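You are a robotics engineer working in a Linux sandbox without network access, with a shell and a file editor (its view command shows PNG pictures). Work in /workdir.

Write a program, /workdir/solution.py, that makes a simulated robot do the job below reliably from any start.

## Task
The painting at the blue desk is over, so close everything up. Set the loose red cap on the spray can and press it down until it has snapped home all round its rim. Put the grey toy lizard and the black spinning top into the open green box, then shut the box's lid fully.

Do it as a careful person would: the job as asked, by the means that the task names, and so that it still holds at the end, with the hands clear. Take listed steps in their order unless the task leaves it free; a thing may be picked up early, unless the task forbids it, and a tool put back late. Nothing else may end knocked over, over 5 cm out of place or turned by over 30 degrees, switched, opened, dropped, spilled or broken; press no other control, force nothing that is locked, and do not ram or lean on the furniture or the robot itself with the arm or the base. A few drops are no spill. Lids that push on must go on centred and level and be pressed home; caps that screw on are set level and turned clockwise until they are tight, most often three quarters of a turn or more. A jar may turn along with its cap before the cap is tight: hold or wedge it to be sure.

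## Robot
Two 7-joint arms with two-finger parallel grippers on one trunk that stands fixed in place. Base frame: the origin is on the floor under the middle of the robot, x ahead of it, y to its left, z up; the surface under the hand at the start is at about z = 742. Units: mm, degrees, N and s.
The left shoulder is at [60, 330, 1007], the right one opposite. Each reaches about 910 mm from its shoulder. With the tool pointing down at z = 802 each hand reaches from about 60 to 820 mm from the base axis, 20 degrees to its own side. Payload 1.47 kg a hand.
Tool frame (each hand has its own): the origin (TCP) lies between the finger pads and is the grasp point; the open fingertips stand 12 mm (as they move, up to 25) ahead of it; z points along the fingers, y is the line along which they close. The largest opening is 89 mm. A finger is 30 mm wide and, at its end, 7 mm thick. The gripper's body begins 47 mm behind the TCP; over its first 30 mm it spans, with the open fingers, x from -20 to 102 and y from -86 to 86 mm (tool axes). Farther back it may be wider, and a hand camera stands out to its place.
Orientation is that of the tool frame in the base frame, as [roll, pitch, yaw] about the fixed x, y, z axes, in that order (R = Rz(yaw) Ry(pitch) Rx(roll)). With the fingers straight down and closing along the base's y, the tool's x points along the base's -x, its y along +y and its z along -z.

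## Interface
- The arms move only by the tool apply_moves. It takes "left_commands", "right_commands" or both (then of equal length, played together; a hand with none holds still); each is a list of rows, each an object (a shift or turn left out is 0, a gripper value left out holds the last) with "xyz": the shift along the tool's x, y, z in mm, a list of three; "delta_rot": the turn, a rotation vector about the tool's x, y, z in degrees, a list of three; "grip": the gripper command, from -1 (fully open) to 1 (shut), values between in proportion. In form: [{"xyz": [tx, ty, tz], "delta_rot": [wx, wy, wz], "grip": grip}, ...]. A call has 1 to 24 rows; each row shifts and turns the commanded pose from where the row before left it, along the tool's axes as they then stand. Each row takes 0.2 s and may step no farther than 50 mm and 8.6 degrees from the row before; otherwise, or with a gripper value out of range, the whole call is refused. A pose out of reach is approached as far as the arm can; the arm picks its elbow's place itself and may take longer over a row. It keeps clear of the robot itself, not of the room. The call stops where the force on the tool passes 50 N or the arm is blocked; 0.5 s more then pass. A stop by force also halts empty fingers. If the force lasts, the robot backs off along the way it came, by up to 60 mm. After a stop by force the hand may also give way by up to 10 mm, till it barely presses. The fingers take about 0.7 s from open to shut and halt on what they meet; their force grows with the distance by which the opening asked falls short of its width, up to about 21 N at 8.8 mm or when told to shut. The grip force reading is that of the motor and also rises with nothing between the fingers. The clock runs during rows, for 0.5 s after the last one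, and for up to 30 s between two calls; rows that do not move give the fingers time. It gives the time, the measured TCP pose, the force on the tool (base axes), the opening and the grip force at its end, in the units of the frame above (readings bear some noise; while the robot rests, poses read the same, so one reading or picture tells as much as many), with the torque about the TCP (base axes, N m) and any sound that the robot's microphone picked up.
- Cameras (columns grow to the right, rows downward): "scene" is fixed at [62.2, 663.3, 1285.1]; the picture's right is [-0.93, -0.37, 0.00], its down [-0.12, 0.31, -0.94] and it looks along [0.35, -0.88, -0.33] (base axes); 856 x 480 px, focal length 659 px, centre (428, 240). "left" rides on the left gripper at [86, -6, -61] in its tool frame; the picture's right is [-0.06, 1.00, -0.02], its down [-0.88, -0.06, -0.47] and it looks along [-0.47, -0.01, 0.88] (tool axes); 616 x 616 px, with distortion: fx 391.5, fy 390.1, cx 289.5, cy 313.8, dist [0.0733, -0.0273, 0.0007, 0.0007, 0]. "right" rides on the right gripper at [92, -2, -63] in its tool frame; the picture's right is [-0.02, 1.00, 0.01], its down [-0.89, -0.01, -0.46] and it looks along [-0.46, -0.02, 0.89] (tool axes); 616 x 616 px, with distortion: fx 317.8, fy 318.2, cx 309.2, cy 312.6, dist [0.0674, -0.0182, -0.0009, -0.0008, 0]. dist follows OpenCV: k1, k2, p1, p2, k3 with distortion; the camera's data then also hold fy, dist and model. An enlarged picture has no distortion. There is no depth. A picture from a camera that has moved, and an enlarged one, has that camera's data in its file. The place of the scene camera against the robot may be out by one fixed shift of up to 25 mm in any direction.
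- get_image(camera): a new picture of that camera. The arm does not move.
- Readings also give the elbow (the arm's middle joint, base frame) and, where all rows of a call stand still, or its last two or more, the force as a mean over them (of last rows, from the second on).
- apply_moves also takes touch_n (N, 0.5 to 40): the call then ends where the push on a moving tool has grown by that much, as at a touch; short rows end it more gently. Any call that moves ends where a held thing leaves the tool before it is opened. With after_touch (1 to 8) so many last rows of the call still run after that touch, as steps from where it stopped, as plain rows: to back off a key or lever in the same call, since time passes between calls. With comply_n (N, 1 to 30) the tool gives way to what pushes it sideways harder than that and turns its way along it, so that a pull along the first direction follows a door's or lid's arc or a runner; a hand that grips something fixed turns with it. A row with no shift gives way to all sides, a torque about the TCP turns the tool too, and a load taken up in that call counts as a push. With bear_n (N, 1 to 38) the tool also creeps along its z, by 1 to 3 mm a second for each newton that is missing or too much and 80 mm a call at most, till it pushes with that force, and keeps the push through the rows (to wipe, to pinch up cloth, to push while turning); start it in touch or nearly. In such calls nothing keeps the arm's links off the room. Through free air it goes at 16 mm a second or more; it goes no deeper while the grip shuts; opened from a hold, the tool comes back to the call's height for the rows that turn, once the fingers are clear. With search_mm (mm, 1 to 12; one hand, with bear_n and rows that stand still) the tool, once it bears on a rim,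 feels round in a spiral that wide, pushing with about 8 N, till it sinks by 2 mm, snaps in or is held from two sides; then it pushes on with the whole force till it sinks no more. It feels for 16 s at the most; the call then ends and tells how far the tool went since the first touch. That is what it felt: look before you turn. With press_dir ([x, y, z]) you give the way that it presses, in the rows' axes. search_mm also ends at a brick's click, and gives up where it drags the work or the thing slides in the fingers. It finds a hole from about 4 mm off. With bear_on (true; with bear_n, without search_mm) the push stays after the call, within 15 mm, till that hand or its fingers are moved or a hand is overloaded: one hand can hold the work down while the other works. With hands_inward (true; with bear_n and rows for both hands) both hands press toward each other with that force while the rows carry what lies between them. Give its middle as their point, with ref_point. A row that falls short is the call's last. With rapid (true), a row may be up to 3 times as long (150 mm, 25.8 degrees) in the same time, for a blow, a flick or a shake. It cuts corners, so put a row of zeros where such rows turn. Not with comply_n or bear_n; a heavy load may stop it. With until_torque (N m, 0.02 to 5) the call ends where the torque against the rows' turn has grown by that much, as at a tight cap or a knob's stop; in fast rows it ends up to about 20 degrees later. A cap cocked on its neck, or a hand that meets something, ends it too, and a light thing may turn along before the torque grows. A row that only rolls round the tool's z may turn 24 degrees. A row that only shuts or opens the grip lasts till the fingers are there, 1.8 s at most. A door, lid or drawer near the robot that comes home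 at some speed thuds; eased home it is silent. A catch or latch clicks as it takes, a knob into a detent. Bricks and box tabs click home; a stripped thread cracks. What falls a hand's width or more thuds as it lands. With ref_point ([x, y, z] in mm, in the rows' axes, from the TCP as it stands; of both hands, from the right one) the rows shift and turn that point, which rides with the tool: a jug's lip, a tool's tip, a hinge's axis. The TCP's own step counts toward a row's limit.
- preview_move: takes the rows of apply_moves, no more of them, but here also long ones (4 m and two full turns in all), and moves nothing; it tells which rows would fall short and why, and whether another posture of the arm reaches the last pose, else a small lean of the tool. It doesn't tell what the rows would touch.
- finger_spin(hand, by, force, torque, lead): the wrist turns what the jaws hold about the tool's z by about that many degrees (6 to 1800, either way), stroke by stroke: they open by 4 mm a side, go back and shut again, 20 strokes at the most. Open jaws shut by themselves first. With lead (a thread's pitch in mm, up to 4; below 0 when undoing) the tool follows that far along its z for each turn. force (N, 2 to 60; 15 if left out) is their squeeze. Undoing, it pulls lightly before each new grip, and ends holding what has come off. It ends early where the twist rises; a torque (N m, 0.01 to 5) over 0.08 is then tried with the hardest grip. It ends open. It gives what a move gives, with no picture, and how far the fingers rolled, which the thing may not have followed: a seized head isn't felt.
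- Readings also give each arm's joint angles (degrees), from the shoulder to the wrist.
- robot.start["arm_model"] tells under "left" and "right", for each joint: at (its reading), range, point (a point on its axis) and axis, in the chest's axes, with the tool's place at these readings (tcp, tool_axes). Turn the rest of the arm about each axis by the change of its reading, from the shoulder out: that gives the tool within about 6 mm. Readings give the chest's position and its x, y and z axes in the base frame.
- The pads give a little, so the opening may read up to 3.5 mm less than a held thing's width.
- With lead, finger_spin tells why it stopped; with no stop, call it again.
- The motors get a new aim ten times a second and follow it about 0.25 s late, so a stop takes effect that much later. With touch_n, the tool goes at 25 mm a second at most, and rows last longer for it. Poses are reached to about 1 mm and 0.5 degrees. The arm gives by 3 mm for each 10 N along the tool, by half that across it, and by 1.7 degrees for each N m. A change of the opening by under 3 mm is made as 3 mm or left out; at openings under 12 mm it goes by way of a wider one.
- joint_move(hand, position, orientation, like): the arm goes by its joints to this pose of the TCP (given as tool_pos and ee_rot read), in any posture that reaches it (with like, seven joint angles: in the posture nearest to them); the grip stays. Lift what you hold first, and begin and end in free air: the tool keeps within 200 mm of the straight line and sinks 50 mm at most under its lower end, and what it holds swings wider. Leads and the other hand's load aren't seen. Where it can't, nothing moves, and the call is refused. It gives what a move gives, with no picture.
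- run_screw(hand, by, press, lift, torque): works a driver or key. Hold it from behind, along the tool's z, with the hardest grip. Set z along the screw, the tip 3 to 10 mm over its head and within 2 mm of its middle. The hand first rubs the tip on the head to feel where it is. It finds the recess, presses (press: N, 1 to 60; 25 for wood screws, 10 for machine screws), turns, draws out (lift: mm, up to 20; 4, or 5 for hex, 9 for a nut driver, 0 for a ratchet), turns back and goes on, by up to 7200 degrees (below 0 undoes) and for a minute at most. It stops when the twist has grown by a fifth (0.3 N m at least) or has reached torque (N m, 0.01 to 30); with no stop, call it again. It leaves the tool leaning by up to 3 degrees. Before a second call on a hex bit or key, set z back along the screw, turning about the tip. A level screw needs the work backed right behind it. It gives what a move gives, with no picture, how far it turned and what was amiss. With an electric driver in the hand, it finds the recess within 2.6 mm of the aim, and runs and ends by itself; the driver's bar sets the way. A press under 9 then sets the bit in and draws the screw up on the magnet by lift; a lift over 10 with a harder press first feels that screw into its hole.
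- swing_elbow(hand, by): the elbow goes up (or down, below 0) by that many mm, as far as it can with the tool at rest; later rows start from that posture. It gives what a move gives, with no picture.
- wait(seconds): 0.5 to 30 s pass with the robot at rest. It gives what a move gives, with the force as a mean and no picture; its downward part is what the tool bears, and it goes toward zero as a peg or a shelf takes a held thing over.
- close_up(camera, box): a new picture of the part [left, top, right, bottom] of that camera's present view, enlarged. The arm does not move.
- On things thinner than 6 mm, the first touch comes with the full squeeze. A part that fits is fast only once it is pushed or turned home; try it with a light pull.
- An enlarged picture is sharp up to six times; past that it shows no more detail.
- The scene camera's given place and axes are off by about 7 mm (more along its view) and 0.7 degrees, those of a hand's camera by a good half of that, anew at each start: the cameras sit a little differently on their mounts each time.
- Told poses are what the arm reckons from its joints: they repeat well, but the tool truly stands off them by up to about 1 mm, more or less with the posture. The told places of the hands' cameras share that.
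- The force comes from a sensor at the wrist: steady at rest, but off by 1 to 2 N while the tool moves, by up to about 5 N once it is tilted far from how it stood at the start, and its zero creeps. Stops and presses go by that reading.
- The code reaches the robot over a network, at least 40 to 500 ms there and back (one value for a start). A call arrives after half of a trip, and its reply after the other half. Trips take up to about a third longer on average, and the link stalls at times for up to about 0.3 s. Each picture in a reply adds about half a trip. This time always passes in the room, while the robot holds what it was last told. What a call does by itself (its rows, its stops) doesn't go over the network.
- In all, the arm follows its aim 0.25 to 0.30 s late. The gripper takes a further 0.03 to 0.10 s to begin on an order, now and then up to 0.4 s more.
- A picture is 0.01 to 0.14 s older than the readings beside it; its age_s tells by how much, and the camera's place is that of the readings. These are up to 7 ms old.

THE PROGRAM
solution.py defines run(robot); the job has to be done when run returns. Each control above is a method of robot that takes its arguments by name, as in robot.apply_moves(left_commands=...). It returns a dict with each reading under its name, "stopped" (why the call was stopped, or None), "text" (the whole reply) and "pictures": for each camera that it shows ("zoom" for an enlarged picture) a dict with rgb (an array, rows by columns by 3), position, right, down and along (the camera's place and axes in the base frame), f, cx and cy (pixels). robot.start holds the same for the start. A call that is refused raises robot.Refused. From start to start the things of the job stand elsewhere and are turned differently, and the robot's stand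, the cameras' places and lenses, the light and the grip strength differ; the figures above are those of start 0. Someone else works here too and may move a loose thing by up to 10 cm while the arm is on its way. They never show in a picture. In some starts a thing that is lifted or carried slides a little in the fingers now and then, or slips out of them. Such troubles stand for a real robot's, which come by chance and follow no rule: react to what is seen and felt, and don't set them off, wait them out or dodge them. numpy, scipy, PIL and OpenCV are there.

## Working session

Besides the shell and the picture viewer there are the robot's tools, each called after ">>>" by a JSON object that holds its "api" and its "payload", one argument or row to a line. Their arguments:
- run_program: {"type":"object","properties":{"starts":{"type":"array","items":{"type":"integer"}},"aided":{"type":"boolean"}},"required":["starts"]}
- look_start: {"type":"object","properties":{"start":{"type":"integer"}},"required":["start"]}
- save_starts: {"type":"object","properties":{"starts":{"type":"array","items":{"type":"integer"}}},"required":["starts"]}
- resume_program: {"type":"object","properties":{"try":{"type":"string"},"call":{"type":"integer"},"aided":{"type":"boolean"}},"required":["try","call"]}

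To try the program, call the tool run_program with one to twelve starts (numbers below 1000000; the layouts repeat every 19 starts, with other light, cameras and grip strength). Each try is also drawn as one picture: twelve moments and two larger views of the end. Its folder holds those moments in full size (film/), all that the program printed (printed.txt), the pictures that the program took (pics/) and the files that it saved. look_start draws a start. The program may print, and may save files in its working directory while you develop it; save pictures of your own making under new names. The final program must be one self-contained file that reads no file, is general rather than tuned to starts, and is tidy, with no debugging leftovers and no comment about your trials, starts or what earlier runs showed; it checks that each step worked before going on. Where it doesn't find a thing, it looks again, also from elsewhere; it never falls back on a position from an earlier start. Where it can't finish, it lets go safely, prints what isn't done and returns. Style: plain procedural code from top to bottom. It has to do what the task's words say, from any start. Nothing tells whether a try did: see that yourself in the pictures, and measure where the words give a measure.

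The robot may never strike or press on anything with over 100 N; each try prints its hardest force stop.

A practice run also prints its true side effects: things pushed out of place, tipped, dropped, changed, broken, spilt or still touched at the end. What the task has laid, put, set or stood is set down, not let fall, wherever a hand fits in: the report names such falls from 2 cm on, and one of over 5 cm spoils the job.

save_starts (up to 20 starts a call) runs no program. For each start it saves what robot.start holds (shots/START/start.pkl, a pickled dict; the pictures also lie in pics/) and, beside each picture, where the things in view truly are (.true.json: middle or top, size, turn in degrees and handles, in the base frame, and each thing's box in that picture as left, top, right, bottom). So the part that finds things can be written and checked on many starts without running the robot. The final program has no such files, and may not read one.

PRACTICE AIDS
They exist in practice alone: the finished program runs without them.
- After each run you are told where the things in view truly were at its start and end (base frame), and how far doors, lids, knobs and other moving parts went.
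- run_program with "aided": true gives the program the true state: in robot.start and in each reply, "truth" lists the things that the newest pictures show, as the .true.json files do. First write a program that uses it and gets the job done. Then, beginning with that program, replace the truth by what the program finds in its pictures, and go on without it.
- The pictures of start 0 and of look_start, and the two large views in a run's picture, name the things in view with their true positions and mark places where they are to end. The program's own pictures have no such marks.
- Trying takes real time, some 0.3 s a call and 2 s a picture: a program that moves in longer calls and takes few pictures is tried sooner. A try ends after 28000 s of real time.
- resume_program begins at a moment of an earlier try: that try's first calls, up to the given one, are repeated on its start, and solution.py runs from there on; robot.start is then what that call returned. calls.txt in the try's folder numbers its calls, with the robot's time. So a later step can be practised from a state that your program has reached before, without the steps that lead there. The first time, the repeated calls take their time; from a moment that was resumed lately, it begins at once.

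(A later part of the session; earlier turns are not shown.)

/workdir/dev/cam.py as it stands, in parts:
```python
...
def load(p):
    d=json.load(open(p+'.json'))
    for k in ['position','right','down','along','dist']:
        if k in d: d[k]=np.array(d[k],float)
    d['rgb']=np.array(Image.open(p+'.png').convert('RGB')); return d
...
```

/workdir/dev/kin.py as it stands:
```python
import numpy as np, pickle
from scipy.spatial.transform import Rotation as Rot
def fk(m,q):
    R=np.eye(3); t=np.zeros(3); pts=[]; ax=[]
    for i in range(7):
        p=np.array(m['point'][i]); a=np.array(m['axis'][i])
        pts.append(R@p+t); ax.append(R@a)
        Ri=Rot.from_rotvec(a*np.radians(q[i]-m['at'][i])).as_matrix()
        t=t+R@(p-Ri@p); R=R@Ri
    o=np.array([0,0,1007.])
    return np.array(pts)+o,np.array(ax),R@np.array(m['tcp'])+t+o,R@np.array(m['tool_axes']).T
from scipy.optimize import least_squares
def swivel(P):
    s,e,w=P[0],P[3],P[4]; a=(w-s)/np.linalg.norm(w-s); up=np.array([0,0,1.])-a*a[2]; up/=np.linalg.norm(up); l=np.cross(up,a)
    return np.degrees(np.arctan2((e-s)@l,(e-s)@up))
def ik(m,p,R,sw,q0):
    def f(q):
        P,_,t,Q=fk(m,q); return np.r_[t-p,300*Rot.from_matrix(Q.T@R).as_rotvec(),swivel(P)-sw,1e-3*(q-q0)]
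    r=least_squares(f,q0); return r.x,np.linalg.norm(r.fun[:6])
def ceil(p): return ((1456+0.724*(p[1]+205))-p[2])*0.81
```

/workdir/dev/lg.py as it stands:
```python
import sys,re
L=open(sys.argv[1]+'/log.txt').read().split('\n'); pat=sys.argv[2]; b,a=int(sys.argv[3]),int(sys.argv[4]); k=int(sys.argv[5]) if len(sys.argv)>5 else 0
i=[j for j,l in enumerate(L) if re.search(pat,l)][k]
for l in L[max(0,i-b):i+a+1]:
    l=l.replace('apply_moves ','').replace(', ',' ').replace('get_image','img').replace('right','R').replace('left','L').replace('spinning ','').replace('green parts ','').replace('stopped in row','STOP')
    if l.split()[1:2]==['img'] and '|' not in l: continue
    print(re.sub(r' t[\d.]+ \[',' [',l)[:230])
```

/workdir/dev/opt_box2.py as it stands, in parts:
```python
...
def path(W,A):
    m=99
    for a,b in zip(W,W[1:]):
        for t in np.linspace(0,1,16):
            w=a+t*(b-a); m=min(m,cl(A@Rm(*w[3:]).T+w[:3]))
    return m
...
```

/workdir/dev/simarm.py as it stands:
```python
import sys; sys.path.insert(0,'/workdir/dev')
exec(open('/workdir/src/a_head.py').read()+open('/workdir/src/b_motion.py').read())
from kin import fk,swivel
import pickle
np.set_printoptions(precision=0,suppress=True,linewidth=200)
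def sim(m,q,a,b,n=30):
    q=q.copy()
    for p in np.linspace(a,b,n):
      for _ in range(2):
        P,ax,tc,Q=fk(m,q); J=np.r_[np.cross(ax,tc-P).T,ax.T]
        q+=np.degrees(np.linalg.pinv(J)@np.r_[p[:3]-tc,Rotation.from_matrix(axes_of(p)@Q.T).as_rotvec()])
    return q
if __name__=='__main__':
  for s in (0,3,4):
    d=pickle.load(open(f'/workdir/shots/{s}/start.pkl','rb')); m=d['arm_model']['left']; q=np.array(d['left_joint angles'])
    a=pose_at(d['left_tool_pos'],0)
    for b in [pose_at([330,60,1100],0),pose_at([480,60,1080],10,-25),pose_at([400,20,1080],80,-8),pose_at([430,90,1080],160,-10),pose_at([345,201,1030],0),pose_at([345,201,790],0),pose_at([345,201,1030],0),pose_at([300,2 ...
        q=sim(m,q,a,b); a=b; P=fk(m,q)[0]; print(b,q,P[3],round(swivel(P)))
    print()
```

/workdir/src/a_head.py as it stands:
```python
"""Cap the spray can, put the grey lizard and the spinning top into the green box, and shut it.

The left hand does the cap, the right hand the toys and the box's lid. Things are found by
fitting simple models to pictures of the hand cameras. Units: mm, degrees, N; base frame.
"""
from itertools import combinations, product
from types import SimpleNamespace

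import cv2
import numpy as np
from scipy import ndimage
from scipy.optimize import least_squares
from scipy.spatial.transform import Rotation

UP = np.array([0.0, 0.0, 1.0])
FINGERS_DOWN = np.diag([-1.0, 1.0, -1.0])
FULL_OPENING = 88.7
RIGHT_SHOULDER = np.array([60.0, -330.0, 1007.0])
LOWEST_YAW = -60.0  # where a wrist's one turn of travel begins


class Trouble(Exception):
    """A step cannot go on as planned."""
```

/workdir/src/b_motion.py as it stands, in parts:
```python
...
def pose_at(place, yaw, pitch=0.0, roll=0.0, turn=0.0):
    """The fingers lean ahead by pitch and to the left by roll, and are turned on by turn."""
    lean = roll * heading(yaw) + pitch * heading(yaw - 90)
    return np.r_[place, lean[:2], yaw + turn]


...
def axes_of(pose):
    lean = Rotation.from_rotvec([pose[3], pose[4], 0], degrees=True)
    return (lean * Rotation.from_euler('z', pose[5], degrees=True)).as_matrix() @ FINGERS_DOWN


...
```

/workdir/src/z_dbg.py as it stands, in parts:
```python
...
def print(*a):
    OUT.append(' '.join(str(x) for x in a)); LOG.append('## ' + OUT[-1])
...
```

```bash
cd /workdir && grep -h "width\|^again" runs/015_start{14,6}/out.txt | cut -c1-100; python3 dev/lg.py runs/015_start6 'touch over seat' 1 16 | cut -c1-75,135-200;  python3 dev/lg.py runs/015_start6 '## again' 14 0 | cut -c1-75,115-200; python3 dev/lg.py runs/015_start1 'TROUBLE' 3 1;python3 dev/lg.py runs/015_start4 'TROUBLE' 2 0; python3 dev/lg.py runs/015_start4 'MOVED' 3 0;  python3 - <<'E'
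import sys; sys.path.insert(0,'dev')
from simarm import *
from kin import ik
d=pickle.load(open('shots/14/start.pkl','rb')); m=d['arm_model']['right']
for z in (770,850,880):
  for x in (770,780,790,800):
    q,e=ik(m,np.array([x,-300,z]),axes_of(pose_at([0,0,0],116)),60,np.array([-149,-81,106,53,75,75,43.])); print(z,x,q,round(e,1))
E
```

```text
cap width 60.7 61.0
again -0.8 False -0.9 374 218 907 t0 y-65 374 218 830 t0 y-69
grey width 28.1
grey width 28.1
grey width 27.7
grey width 28.4
spinning top width 49.5
cap width 70.3 71.0
cap width 70.3 71.0
again 0.9 True -0.4 323 51 936 t0 y-125 323 51 846 t0 y-105
grey width 40.1
spinning top width 49.9
57 L [324.8 52.9 953.6] [-179.9 9.9 -160.1] w70.3 F[-0.7 -0.4 0.1] q[56 -18orce  | lid: 324 53 937 t1 y-131
## off [1.3 1.9 0. ] touch over seat 1.5 324 53 937 t1 y-131
58 L [325.7 53.0 953.9] [-179.8 9.8 -160.1] w70.3 F[-1.9 -0.9 3.0] q[56 -18y-131
59 L [325.0 52.9 953.6] [-179.7 10.0 -160.1] w70.3 F[-1.7 -1.0 5.2] q[56 -1 y-131
60 L [324.3 51.9 953.2] [-179.6 10.1 -160.1] w70.3 F[-2.3 -1.3 8.1] q[56 -1 y-130
61 L [325.1 52.0 953.1] [-179.4 10.0 -160.1] w70.1 F[-2.8 -1.6 10.0] q[56 -
62 L [325.1 52.1 952.8] [-179.1 10.0 -160.1] w70.1 F[-2.8 -2.4 12.9] q[56 -
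63 L [324.9 52.1 951.2] [-179.0 10.1 -160.1] w70.1 F[-2.6 -2.6 13.6] q[56 -0 y-129
64 L [325.3 53.2 949.8] [-178.9 10.1 -160.1] w69.6 F[-0.7 -3.7 13.7] q[56 -0 y-128
65 L [325.6 52.8 947.9] [-179.0 10.1 -160.0] w69.6 F[0.0 -3.9 15.0] q[56 -1 y-127
66 L [325.2 52.5 947.0] [-179.0 10.2 -160.0] w69.6 F[0.8 -2.9 15.4] q[56 -1
67 L [324.3 54.8 939.9] [-179.2 10.0 -160.0] w69.6 F[0.7 -2.5 8.6] q[56 -18y-126 | spray can: 323 52 847 t1 y-105
68 L [324.9 52.6 939.5] [-179.4 10.1 -160.0] w69.6 F[1.2 -2.1 11.1] q[56 -1 y-126 | spray can: 323 51 846 t0 y-105
69 L [325.2 53.0 939.9] [-179.8 9.9 -160.1] w69.6 F[-0.1 -1.2 -0.4] q[56 -1 y-126 | spray can: 323 52 846 t0 y-105
## snap False -12.2 323 52 937 t0 y-126 323 52 846 t0 y-105
70 L [325.2 53.4 939.5] [-179.9 9.9 -160.0] w85.7 F[0.1 -0.2 -0.5] q[56 -17y-126 | spray can: 323 51 846 t0 y-105
71 L [325.1 53.2 1052.3] [-179.8 0.0 -160.2] w85.7 F[0.2 -0.2 -0.3] q[56 -1
73 L [325.5 53.3 1052.2] [-179.9 0.0 -160.1] w0.0 F[0.1 0.0 -0.4] q[56 -18 
74 L [325.1 54.2 1002.4] [179.8 -0.1 -160.2] w0.0 F[0.4 -0.2 -0.1] q[56 -18
75 L [325.5 52.7 989.0] [179.8 -0.1 -160.2] w0.0 F[0.2 -0.4 0.1] q[56 -17 -0 (L hand): the force 
76 L [325.9 52.6 988.9] [-179.9 -0.1 -159.7] w0.0 F[-0.7 -0.5 3.5] q[56 -17lid: 324 51 937 t0 y-125
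77 L [325.6 52.4 988.8] [-179.8 0.0 -159.6] w0.0 F[0.3 -0.2 6.2] q[56 -17 -d: 323 51 937 t0 y-125
78 L [325.7 52.3 988.7] [-179.7 0.1 -159.6] w0.0 F[-0.5 0.4 9.4] q[56 -17 -
79 L [325.8 52.2 988.5] [-179.6 0.0 -159.6] w0.0 F[-1.3 1.5 13.1] q[56 -17 id: 324 51 937 t0 y-125
80 L [326.1 52.5 988.4] [-179.4 0.0 -159.7] w0.0 F[-1.8 0.7 15.7] q[56 -17 
81 L [326.0 52.5 988.4] [-179.3 0.1 -159.6] w0.0 F[-1.3 1.1 17.2] q[56 -17 
82 L [325.9 52.2 988.1] [-179.1 0.2 -159.6] w0.0 F[-0.7 0.5 19.8] q[56 -18 id: 324 50 937 t1 y-125
83 L [325.4 52.8 987.4] [-179.2 0.2 -159.6] w0.0 F[-2.3 2.8 22.4] q[55 -18  | lid: 323 51 936 t0 y-125
84 L [325.4 52.7 987.3] [-179.1 0.2 -159.6] w0.0 F[-2.3 4.5 25.5] q[55 -18 
85 L [325.8 53.0 987.8] [179.9 -0.1 -159.6] w0.0 F[0.2 -0.3 0.2] q[55 -17 -
## again 0.9 True -0.4 323 51 936 t0 y-125 323 51 846 t0 y-105
135 R [704.0 -377.1 842.1] [179.9 10.2 -110.0] w49.6 F[-0.6 0.2 -0.3] q[-146 -64 108 77 70 82 71] e[313 -221 1116]   | top: 704 -377 810 t0 y136 | nozzle tray: 706 -405 756 t0 y-90
137 R [468.6 -385.5 843.6] [-173.0 7.4 -131.7] w38.4 F[-0.5 0.4 -0.4] q[-96 -58 82 141 73 65 73] e[137 -90 1165] STOP 16 (R hand): the held  | top: 548 -442 773 t160 y-8
## TROUBLE STOP 16 (R hand): the held thing L the tool; the commanded pose is now the measured one
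138 wait R [468.7 -385.4 843.6] [-173.1 7.4 -131.6] w38.4 F[-0.4 0.5 -0.5] q[-96 -58 82 141 73 65 73] e[138 -91 1166]  
## cap width 60.8 62.0
26 L [391.2 81.5 977.6] [-179.8 0.0 -179.9] w50.4 F[0.1 0.0 -0.1] q[9 -12 25 126 6 64 -148] e[40 309 1303] STOP 11 (L hand): the held  thud | lid: 392 82 775 t0 y-124
## TROUBLE STOP 11 (L hand): the held thing L the tool; the commanded pose is now the measured one
115 R [633.3 -485.5 875.3] [-179.7 0.2 -94.2] w46.8 F[0.2 0.1 -0.2] q[-146 -53 109 90 52 74 49] e[292 -235 1167]  
116 R [633.4 -486.2 794.6] [179.8 0.0 -93.7] w46.8 F[0.2 0.2 0.0] q[-148 -59 114 92 58 67 46] e[310 -230 1136]   | grey: 640 -470 756 t0 y-94
## MOVED low
770 770 [-157.  -79.  118.   44.   61.   80.   49.] 0.0
770 780 [-163.  -82.  119.   32.   61.   82.   53.] 0.0
770 790 [-178.  -79.  180.   23.    0.   78.   66.] 4.4
770 800 [-178.  -79.  180.   23.    0.   76.   66.] 12.2
850 770 [-160.  -73.  117.   37.   59.   88.   51.] 0.0
850 780 [-178.  -72.  179.   23.    0.   85.   66.] 1.5
850 790 [-178.  -72.  180.   23.    0.   84.   66.] 9.0
850 800 [-178.  -72.  180.   23.    0.   83.   66.] 16.6
880 770 [-164.  -73.  117.   30.   58.   92.   54.] 0.0
880 780 [-178.  -69.  180.   23.    0.   87.   66.] 5.1
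880 790 [-178.  -70.  180.   23.    0.   86.   66.] 12.6
880 800 [-178.  -70.  180.   23.    0.   85.   66.] 20.1
```

View /workdir/runs/015_start1/film.png

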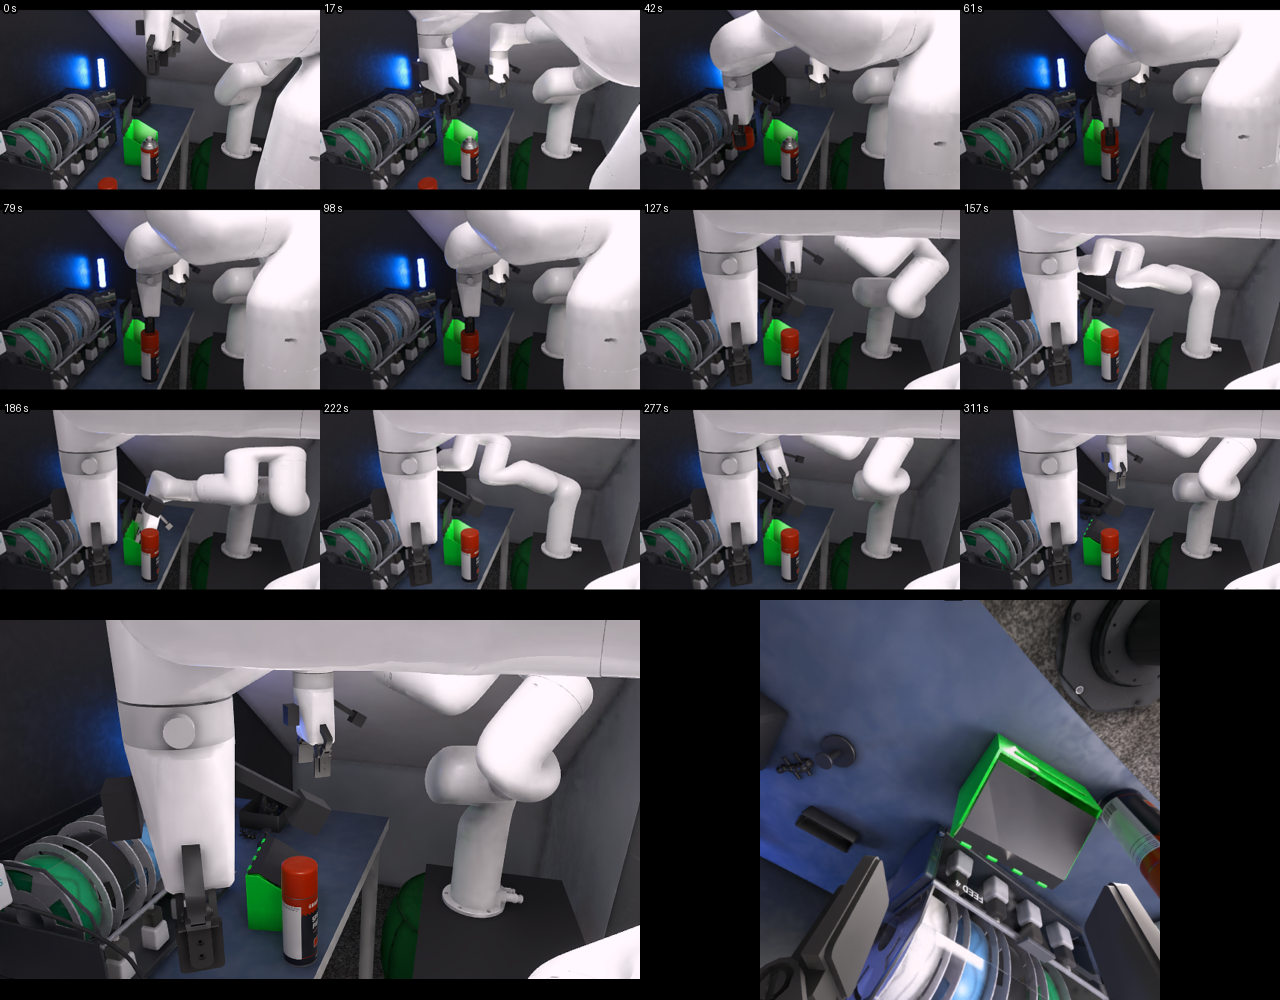

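```bash
cd /workdir; cat src/a_head.py src/b_motion.py
```

```text
"""Cap the spray can, put the grey lizard and the spinning top into the green box, and shut it.

The left hand does the cap, the right hand the toys and the box's lid. Things are found by
fitting simple models to pictures of the hand cameras. Units: mm, degrees, N; base frame.
"""
from itertools import combinations, product
from types import SimpleNamespace

import cv2
import numpy as np
from scipy import ndimage
from scipy.optimize import least_squares
from scipy.spatial.transform import Rotation

UP = np.array([0.0, 0.0, 1.0])
FINGERS_DOWN = np.diag([-1.0, 1.0, -1.0])
FULL_OPENING = 88.7
RIGHT_SHOULDER = np.array([60.0, -330.0, 1007.0])
LOWEST_YAW = -60.0  # where a wrist's one turn of travel begins


class Trouble(Exception):
    """A step cannot go on as planned."""


# ---------------------------------------------------------------- moving the hands
# A pose is [x, y, z, lean_x, lean_y, yaw]: fingers down, turned by yaw, then leant over by a
# level rotation vector. At yaw 0 the hand's camera is on the robot's side and looks ahead.

def heading(yaw):
    return np.array([np.cos(np.radians(yaw)), np.sin(np.radians(yaw)), 0.0])


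def pose_at(place, yaw, pitch=0.0, roll=0.0, turn=0.0):
    """The fingers lean ahead by pitch and to the left by roll, and are turned on by turn."""
    lean = roll * heading(yaw) + pitch * heading(yaw - 90)
    return np.r_[place, lean[:2], yaw + turn]


def shifted(pose, shift):
    return np.r_[pose[:3] + shift, pose[3:]]


def at_height(pose, z):
    return np.r_[pose[:2], z, pose[3:]]


def axes_of(pose):
    lean = Rotation.from_rotvec([pose[3], pose[4], 0], degrees=True)
    return (lean * Rotation.from_euler('z', pose[5], degrees=True)).as_matrix() @ FINGERS_DOWN


def present(job, hand):
    """The hand's measured pose."""
    axes = Rotation.from_euler('xyz', job.read[hand + '_ee_rot'], degrees=True).as_matrix()
    hinge = np.cross(-UP, axes[:, 2])
    sine = np.linalg.norm(hinge) + 1e-12
    lean = hinge / sine * np.arctan2(sine, -axes[2, 2])
    ahead = -Rotation.from_rotvec(-lean).apply(axes[:, 0])
    yaw = (np.degrees(np.arctan2(ahead[1], ahead[0])) - LOWEST_YAW) % 360 + LOWEST_YAW
    return np.r_[job.read[hand + '_tool_pos'], np.degrees(lean[:2]), yaw]


def note(job, reply):
    """Keep a reply's readings and sounds; give why the call stopped, if it did."""
    job.read.update(reply)
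    job.heard += str(reply.get('heard') or '')
    return reply['stopped']


def play(job, hand, rows, **options):
    for first in range(0, len(rows), 24):
        stopped = note(job, job.robot.apply_moves(**{hand + '_commands': rows[first:first + 24]},
                                                  **options))
        if stopped:
            return stopped
    return None


def rows_along(poses, step):
    rows = []
    for start, end in zip(poses, poses[1:]):
        way = end - start
        count = int(max(np.linalg.norm(way[:3]) / step, np.linalg.norm(way[3:]) / 8)) + 1
        line = np.linspace(start, end, count + 1)
        for here, there in zip(line, line[1:]):
            back = axes_of(here).T
            turn = Rotation.from_matrix(back @ axes_of(there)).as_rotvec(degrees=True)
            rows.append({'xyz': (back @ (there - here)[:3]).tolist(), 'delta_rot': turn.tolist()})
    return rows


def is_at(job, hand, pose, within):
    miss = present(job, hand) - pose
    return np.linalg.norm(miss[:3]) < within and np.linalg.norm(miss[3:]) < within / 2


def move(job, hand, *poses, step=35, exact=False):
    """Go through free air by way of these poses."""
    stopped = play(job, hand, rows_along([present(job, hand), *poses], step))
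    for _ in range(2):
        if not stopped and not is_at(job, hand, poses[-1], 0.8 if exact else 5):
            stopped = play(job, hand, rows_along([present(job, hand), poses[-1]], step))
    if stopped or not is_at(job, hand, poses[-1], 8):
        raise Trouble(stopped or f'the {hand} hand cannot reach {np.round(poses[-1][:3])}')


def feel(job, hand, *poses, force=4, step=4):
    """Go slowly till something is touched; give the distance left to the last pose."""
    stopped = play(job, hand, rows_along([present(job, hand), *poses], step), touch_n=force)
    if stopped and 'left the tool' in stopped:
        raise Trouble(stopped)
    return np.linalg.norm((poses[-1] - present(job, hand))[:3])


def press(job, hand, force, sound, deepest):
    """From a touch, push straight down till the sound is heard or the force is met; ease off."""
    start, sent = present(job, hand), np.zeros(3)
    back = axes_of(start).T
    rest = job.read[hand + '_wrist_force'][2]
    job.heard = ''
    for _ in range(30):
        was_heard = sound in job.heard
        shift = np.r_[(start - present(job, hand))[:2], -2.0]
        if play(job, hand, [{'xyz': (back @ shift).tolist()}, {}, {}]):
            return sound in job.heard
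        sent += shift
        push = job.read[hand + '_wrist_force'][2] - min(rest, 2)
        if was_heard or push > force or start[2] - present(job, hand)[2] > deepest:
            break
    slack = (present(job, hand) - start)[:3] - sent
    play(job, hand, [{'xyz': (back @ slack / 4).tolist()}] * 4)
    return sound in job.heard


def grip(job, hand, opening, gently=False):
    """Drive the fingers to an opening; give the one that they reach."""
    now = job.read[hand + '_grip_width']
    count = int(abs(opening - now) / 3.2) if gently else 1
    widths = np.linspace(now, opening, max(count, 1) + 1)[1:]
    play(job, hand, [{'grip': float(np.clip(1 - 2 * w / FULL_OPENING, -1, 1))} for w in widths])
    return job.read[hand + '_grip_width']


def tip_reach(opening):
    """How far the fingertips stand ahead of the TCP: the fingers swing on 55 mm links."""
    return np.sqrt(55 ** 2 - (opening / 2 - 8.9) ** 2) - 30


def tuck_elbow(job, swivel=60):
    """Lean the right elbow inward, away from the sloping ceiling on that side."""
    pose = present(job, 'right')
    line = pose[:3] - 247 * axes_of(pose)[:, 2] - RIGHT_SHOULDER
    inward = np.cross(UP, line) / np.linalg.norm(line[:2])
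    upward = np.cross(line, inward) / np.linalg.norm(line)
    elbow = job.read['right_elbow'] - RIGHT_SHOULDER
    radius = np.hypot(elbow @ inward, elbow @ upward)
    rise = (radius * np.cos(np.radians(swivel)) - elbow @ upward) * upward[2]
    if elbow @ inward > 15 and abs(rise) > 25:
        note(job, job.robot.swing_elbow(hand='right', by=float(rise)))


def unwind(job, hand):
    """Turn a wrist that is wound to the wrong end of its travel nearly once round."""
    sign = 1 if hand == 'right' else -1
    if sign * job.read[hand + '_joint angles'][6] < -60:
        for _ in range(2):
            play(job, hand, [{'delta_rot': [0, 0, 10]}] * 15)
            if hand == 'right':
                tuck_elbow(job)
```

```bash
cd /workdir; cat src/c_camera.py src/c_truth.py src/d_task0.py
```

```text
# ---------------------------------------------------------------- the hand cameras

def view_of(picture, mount):
    """A picture with its camera's data; mount is the correction found for that camera."""
    lens = np.array([[picture['f'], 0, picture['cx']],
                     [0, picture.get('fy', picture['f']), picture['cy']], [0, 0, 1]], float)
    view = SimpleNamespace(
        rgb=np.ascontiguousarray(picture['rgb'], np.uint8), lens=lens,
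        dist=np.array(picture.get('dist', np.zeros(5)), float),
        told_place=np.array(picture['position'], float),
        told_axes=np.column_stack([picture[k] for k in ('right', 'down', 'along')]))
    remount(view, mount)
    return view


def remount(view, mount):
    view.place = view.told_place + view.told_axes @ mount[:3]
    view.axes = view.told_axes @ Rotation.from_rotvec(mount[3:], degrees=True).as_matrix()


def project(view, points):
    """The pixels (column, row) at which points are seen."""
    local = (points - view.place) @ view.axes
    depth = np.maximum(local[..., 2], 1.0)
    x, y = local[..., 0] / depth, local[..., 1] / depth
    k1, k2, p1, p2, k3 = view.dist
    rr = np.minimum(x * x + y * y, 2.5)
    bulge = 1 + rr * (k1 + rr * (k2 + rr * k3)) + np.clip(2 * (p1 * y + p2 * x), -0.1, 0.1)
    return np.stack([view.lens[0, 0] * (x * bulge + p2 * rr) + view.lens[0, 2],
                     view.lens[1, 1] * (y * bulge + p1 * rr) + view.lens[1, 2]], -1)


def sights(view, pixels):
    """Unit lines of sight through pixels, in the camera's axes."""
    flat = cv2.undistortPoints(np.array(pixels, float).reshape(-1, 1, 2), view.lens, view.dist)
    return unit(np.c_[flat[:, 0], np.ones(len(flat))])


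def unit(vectors):
    return vectors / (np.linalg.norm(vectors, axis=-1, keepdims=True) + 1e-12)


def features(view):
    """Lines of sight to the picture's SIFT features, and their descriptors."""
    grey = cv2.createCLAHE(3.0, (6, 6)).apply(cv2.cvtColor(view.rgb, cv2.COLOR_RGB2GRAY))
    sift = cv2.SIFT_create(4000, contrastThreshold=0.012, enable_precise_upscale=True)
    spots, marks = sift.detectAndCompute(grey, None)
    if len(spots) < 10:
        raise Trouble('a hand camera shows nothing')
    return sights(view, [spot.pt for spot in spots]), np.sqrt(marks / marks.sum(1, keepdims=True))


def twins(one, two):
    """The lines of sight to features that two views share."""
    (sight1, marks1), (sight2, marks2) = one.features, two.features
    base = unit(two.place - one.place)
    ray1, ray2 = np.float32(sight1 @ one.axes.T), np.float32(sight2 @ two.axes.T)
    may_meet = np.abs(np.float32(unit(np.cross(base, ray1))) @ ray2.T) < 0.06
    may_meet &= (ray1 @ base)[:, None] > ray2 @ base
    alike = marks1 @ marks2.T * may_meet
    first, second = np.arange(len(alike)), alike.argmax(1)
    best, mutual = alike[first, second], alike.argmax(0)[second] == first
    alike[first, second] = 0
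    sure = mutual & (best > 0.92) & (1 - best < 0.55 * (1 - alike.max(1)))
    sure &= np.linalg.norm(sight1 - sight2[second], axis=1) > 0.01  # else it is on the hand itself
    keep = first[sure][np.argsort(-best[sure])[:150]]
    return sight1[keep], sight2[second[keep]]


def calibrate(views):
    """How the camera truly sits on its hand: lines of sight to one feature have to meet."""
    for view in views:
        view.features = features(view)
    pairs = [(one, two, *twins(one, two)) for one, two in combinations(views, 2)]

    def misses(values):
        """Given the mount and each view's own small error of pose; in pixels."""
        for view, own in zip(views, values[6:].reshape(-1, 6)):
            remount(view, values[:6] + own)
        found = []
        for one, two, sight1, sight2 in pairs:
            base = unit(two.place - one.place)
            ray1, ray2 = sight1 @ one.axes.T, sight2 @ two.axes.T
            plane1, plane2 = np.cross(base, ray1), np.cross(base, ray2)
            found.append((plane1 * ray2).sum(1) / np.sqrt((plane1 ** 2 + plane2 ** 2).sum(1)))
        return np.concatenate(found) * views[0].lens[0, 0]

    spread = np.repeat([3, 0.3] + [0.25, 0.03] * len(views), 3)
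    values = np.zeros(len(spread))
    for gate in (14, 5, 2, 1):
        good = np.abs(misses(values)) < gate
        values = least_squares(lambda v: np.r_[soften(misses(v)[good], gate / 3) / 0.4, v / spread],
                               values, x_scale=spread, max_nfev=8).x
    if DEBUG: e = misses(values); print('cal', len(e), (np.abs(e) < 1).sum(), np.median(np.abs(e[np.abs(e) < 1])).round(2), values[:3], values[3:6] * 10, [len(p[2]) for p in pairs][:10], np.std(values[6:] / spread[6:]).round(2))
    for view in views:
        remount(view, values[:6])
    return values[:6]


def soften(errors, scale):
    """Residuals whose squares grow only slowly past scale, so that outliers count for little."""
    return np.sign(errors) * scale * np.sqrt(np.log1p((errors / scale) ** 2))


def look(job, hand, tag=''):
    r = job.robot.get_image(camera=hand)
    META.append(dict(hand=hand, tag=tag, pose=present(job, hand), width=job.read[hand+'_grip_width'], truth=dict(T), call=NCALL[0]))
    return r['pictures'][hand]

def tv(n): return np.array(T[n]['centre'], float)

PARK = {'left': pose_at([330, 300, 1080], 30), 'right': pose_at([330, -400, 955], 40)}
SURVEY = {'left': [pose_at([385, 160, 1075], 0), pose_at([455, 140, 1065], 10, -22)] + [pose_at([385, 90, 1075], y) for y in (10, 57, 104, 151)],
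          'right': [pose_at([380, -170, 1055], y) for y in (20, 63, 106, 149)][::-1] + [pose_at([380, -240, 1055], 15), pose_at([450, -220, 1045], 20, -22)]}
TOYS = [pose_at([480, -340, 995], 5, 8), pose_at([610, -350, 995], 20, -15), pose_at([640, -335, 1010], 90, -22)]

def survey(job, hand, poses, tag='survey'):
    for p in poses:
        move(job, hand, p)
        look(job, hand, tag)

def cap_plan(cap, can):
    best = None
    f = T['spool feeder lid']; n = np.array([f['axis'][1], -f['axis'][0], 0]); hd = np.array(f['handles'][0])
    P = np.array([(0, 84, -62), (110, 20, -62), (70, 20, -62), (50, 10, -100), (-56, 18, -90), (25, 52, -55), (-25, 52, -55), (-32, 50, -140), (32, 50, -140)]); P = np.r_[P, P * [1, -1, 1]]
    for yaw, pitch in product(range(-15, 166, 15), (0, 10, 20)):
        H = P @ axes_of(pose_at(cap, yaw, pitch)).T + cap
        c = min(np.linalg.norm((H - can)[:, :2], axis=1).min() - 35, ((hd - H) @ n).min(), 22) - abs(yaw - 10) * .03 - pitch * .2
        if best is None or c > best[0]: best = (c, yaw, pitch)
    return best[1:]

def moved(name, c): return np.linalg.norm(tv(name) - c) > 5

def do_cap(job):
    h = 'left'
    for attempt in range(4):
        move(job, h, at_height(present(job, h), max(present(job, h)[2], 1060)))
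        grip(job, h, FULL_OPENING)
        survey(job, h, SURVEY[h][1::2] if attempt else SURVEY[h], 'again' if attempt else 'survey')
        can, cap = tv('spray can'), tv('lid'); D = T['spray can']['size'][0]; desk, ctop = T['spray can']['foot_top_z']
        job.desk = desk
        if T['lid']['tilt'] > 20 or abs(T['lid']['foot_top_z'][0] - desk) > 5: raise Trouble('cap lies over ' + brief('lid'))
        yaw, pitch = cap_plan(cap, can); print('plan', yaw, pitch)
        g = pose_at([cap[0], cap[1], desk + .78 * D - 30 + tip_reach(D)], yaw, pitch)
        try:
            move(job, h, at_height(g, desk + 285)); look(job, h, 'cap_high')
            if moved('lid', cap) or moved('spray can', can): print('MOVED high'); continue
            grip(job, h, D + 12)
            move(job, h, shifted(g, UP * 45), exact=True); look(job, h, 'cap_low')
            if moved('lid', cap): print('MOVED low'); continue
            if feel(job, h, g) > 5: print('cap blocked'); continue
            look(job, h, 'cap_at')
            if moved('lid', cap): print('MOVED at'); continue
            w = grip(job, h, D - 12, True); print('cap width', w, D)
            move(job, h, at_height(g, ctop + 60), step=18); look(job, h, 'cap_held')
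            for k in range(3):
                can = tv('spray can')
                p = pose_at([can[0], can[1], ctop + 60], 20, pitch)
                move(job, h, shifted(p, heading(20) * 55 + UP * 20), step=18); look(job, h, 'can_high')
                if moved('spray can', can): print('MOVED can high'); continue
                move(job, h, at_height(p, ctop + 52), step=18, exact=True); look(job, h, 'can_low')
                if not moved('spray can', can): break
                print('MOVED can low')
            off = np.r_[RNG.normal(0, 1.5, 2), 0]
            p = shifted(present(job, h), (tv('spray can') - tv('lid')) * [1, 1, 0] + off)
            seat = g[2] + .826 * (ctop - desk)
            move(job, h, p, exact=True)
            left = feel(job, h, at_height(p, seat - 10), force=3, step=2.5)
            print('off', off.round(1), 'touch over seat', round(left - 10, 1), brief('lid'))
            s = press(job, h, 28, 'snap', 14); print('snap', s, round(present(job, h)[2] - seat, 1), brief('lid'), brief('spray can'))
            grip(job, h, D + 14, True)
            p = pose_at(p[:3], 20)
            move(job, h, at_height(present(job, h), ctop + 60), at_height(p, ctop + 110)); look(job, h, 'capped')
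            grip(job, h, 0)
            top = desk + 1.114 * (ctop - desk)
            move(job, h, at_height(p, top + tip_reach(0) + 14))
            left = feel(job, h, at_height(p, top + tip_reach(0) - 6), force=3, step=2)
            s = press(job, h, 36, 'snap', 10); print('again', round(left - 6, 1), s, round(present(job, h)[2] - top - tip_reach(0), 1), brief('lid'), brief('spray can'))
            move(job, h, at_height(p, 1060)); grip(job, h, FULL_OPENING)
            survey(job, h, SURVEY[h][0:5:4], 'capped')
            return
        except Trouble as e:
            print('TROUBLE', e); note(job, job.robot.wait(seconds=3)); look(job, h, 'lost'); print(brief('lid'))

def boxpose(u, v, z, pitch, roll=0, turn=27):
    b = T['green parts box inside']; yaw = b['yaw'] + 90
    return pose_at(np.array(b['top']) + heading(yaw) * u + heading(yaw + 90) * v + UP * (z - 3.5), yaw, pitch, roll, turn)

def do_toy(job, name):
    h = 'right'; desk = job.desk
    for attempt in range(4):
        try:
            if attempt: move(job, h, at_height(present(job, h), max(present(job, h)[2], desk + 150)))
            grip(job, h, FULL_OPENING)
            survey(job, h, TOYS, 'toys'); tuck_elbow(job)
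            c = tv(name)
            if attempt and (np.linalg.norm((c - tv('green parts box'))[:2]) < 175 or c[2] < 700): print('lost at', brief(name)); move(job, h, TOYS[0]); return
            far = np.linalg.norm((c - RIGHT_SHOULDER)[:2]); lean = np.degrees(max(0, far - 705) / 247) * heading(-90)
            L = np.r_[0, 0, 0, lean[:2], 0]
            move(job, h, pose_at([c[0] - 40, c[1] - 25, desk + 150], 20, -5) + L); look(job, h, name + '_front')
            if moved(name, c): print('MOVED front'); continue
            if name != 'grey' and T[name]['tilt'] > 20:
                move(job, h, pose_at([c[0], c[1], desk + 150], 100)); look(job, h, name + '_hover'); move(job, h, boxpose(-30, -215, 180, 0)); return
            if name == 'grey':
                yaw = (T[name]['yaw'] + 180) % 360
                g = pose_at(np.r_[c[:2], desk + tip_reach(47)] + 14 * heading(yaw), (yaw - 15) % 180 + 15) + L; op, wd = 47, 40
            else:
                g = pose_at(np.r_[c[:2], T[name]['foot_top_z'][1] - 12 + tip_reach(50)], 70, 10) + L * .3; op, wd = 62, 50
            move(job, h, at_height(g, desk + 125)); tuck_elbow(job); look(job, h, name + '_hover')
            if moved(name, c): print('MOVED hover'); continue
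            grip(job, h, op)
            feel(job, h, shifted(g, 22 * UP), step=8); look(job, h, name + '_low')
            if moved(name, c): print('MOVED low'); continue
            move(job, h, shifted(g, 20 * UP), exact=True)
            if name == 'grey':
                left = feel(job, h, shifted(g, -5 * UP), force=3, step=3); print('desk touch', round(left - 5, 1))
                move(job, h, shifted(present(job, h), 2 * UP))
            else: feel(job, h, g)
            look(job, h, name + '_at')
            if moved(name, c): print('MOVED at'); continue
            w = grip(job, h, wd - 12, True); print(name, 'width', w)
            if abs(w - wd) > 4: continue
            move(job, h, at_height(g, desk + 100), step=15); look(job, h, name + '_held')
            move(job, h, boxpose(10, -190, 100, 10, 0, 40), step=15); tuck_elbow(job)
            if name == 'grey': W = [boxpose(-26, 9, 160, 20, 8), boxpose(-9, 11, 120, 20, 8), boxpose(0, 13, 41, 14, 8)]
            else: W = [boxpose(-25, -10, 180, 16, -3), boxpose(-14, -13, 125, 13, -6), boxpose(-15, -19, 55, 10, -6)]
            side = W[0] - boxpose(0, 0, 0, 0) + boxpose(0, -170, 0, 0)
            move(job, h, side, step=15); look(job, h, 'box_side')
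            move(job, h, W[0], step=15, exact=True); look(job, h, 'box_front')
            left = feel(job, h, *W[1:]); print('in box, left', round(left, 1), brief(name))
            grip(job, h, wd + 7, True)
            p = present(job, h)
            move(job, h, shifted(p, -axes_of(p)[:, 2] * 90), boxpose(-40, 0, 200, 12), step=15)
            grip(job, h, FULL_OPENING)
            move(job, h, boxpose(-45, 0, 280, 5), boxpose(-10, 0, 280, -15)); look(job, h, 'inside')
            print(name, brief(name), 'box', brief('green parts box'))
            move(job, h, boxpose(-20, -100, 280, 0)); tuck_elbow(job)
            return
        except Trouble as e:
            print('TROUBLE', e); note(job, job.robot.wait(seconds=3)); look(job, h, 'lost')
            p = present(job, h); move(job, h, shifted(p, axes_of(p)[:, 2] * min(0, p[2] - desk - 170)))
            grip(job, h, FULL_OPENING)
            move(job, h, boxpose(-30, -215, 180, 0)); look(job, h, 'lost'); print(name, brief(name))
            move(job, h, pose_at([400, -330, 1010], 20))
            survey(job, h, SURVEY[h][-2:], 'lost')

def do_lid(job):
    h = 'right'
    move(job, h, boxpose(-50, -90, 280, 0)); look(job, h, 'lid_open')
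    move(job, h, boxpose(-10, 0, 280, -15)); look(job, h, 'lid_open')
    grip(job, h, 0)
    k = T['green parts box']['size'][2] / 119
    def arc(phi, r): return boxpose(50 * k - r * np.cos(np.radians(phi)) + 17, 0, 122 * k + r * np.sin(np.radians(phi)) + 24, 0)
    move(job, h, at_height(arc(100, 92), job.desk + 290)); feel(job, h, arc(100, 92))
    move(job, h, *[arc(p, 92 if p > 15 else 100) for p in range(90, -1, -10)], step=10)
    move(job, h, boxpose(-40 * k, 0, 140 * k, 0), step=10)
    left = feel(job, h, boxpose(-40 * k, 0, 100, 0), force=3, step=2); z0 = present(job, h)[2]
    s = press(job, h, 36, 'click', 14); print('lid', s, 'k', round(k, 3), round(z0 - job.desk, 1), round(present(job, h)[2] - job.desk, 1), brief('green parts box lid'), brief('green parts box'))
    move(job, h, boxpose(-45, 0, 200, 0), boxpose(-10, 0, 280, -15)); grip(job, h, FULL_OPENING); look(job, h, 'lid_shut')
    move(job, h, boxpose(-50, -90, 280, 0)); look(job, h, 'lid_shut')

def run(robot):
    global RNG
    RNG = np.random.default_rng(int(robot.start['left_tool_pos'][0] * 10))
    job = SimpleNamespace(robot=robot, read=dict(robot.start), heard='', desk=745)
    unwind(job, 'right'); unwind(job, 'left')
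    tuck_elbow(job, 50)
    move(job, 'right', pose_at([310, -260, 1060], 20), PARK['right']); tuck_elbow(job, 45)
    try: do_cap(job)
    except Trouble as e: print('CAP FAILED', e)
    move(job, 'left', at_height(present(job, 'left'), 1080), PARK['left'])
    move(job, 'right', pose_at([330, -280, 1045], 80)); tuck_elbow(job, 65)
    survey(job, 'right', SURVEY['right'])
    do_toy(job, 'grey'); do_toy(job, 'spinning top')
    do_lid(job)
```

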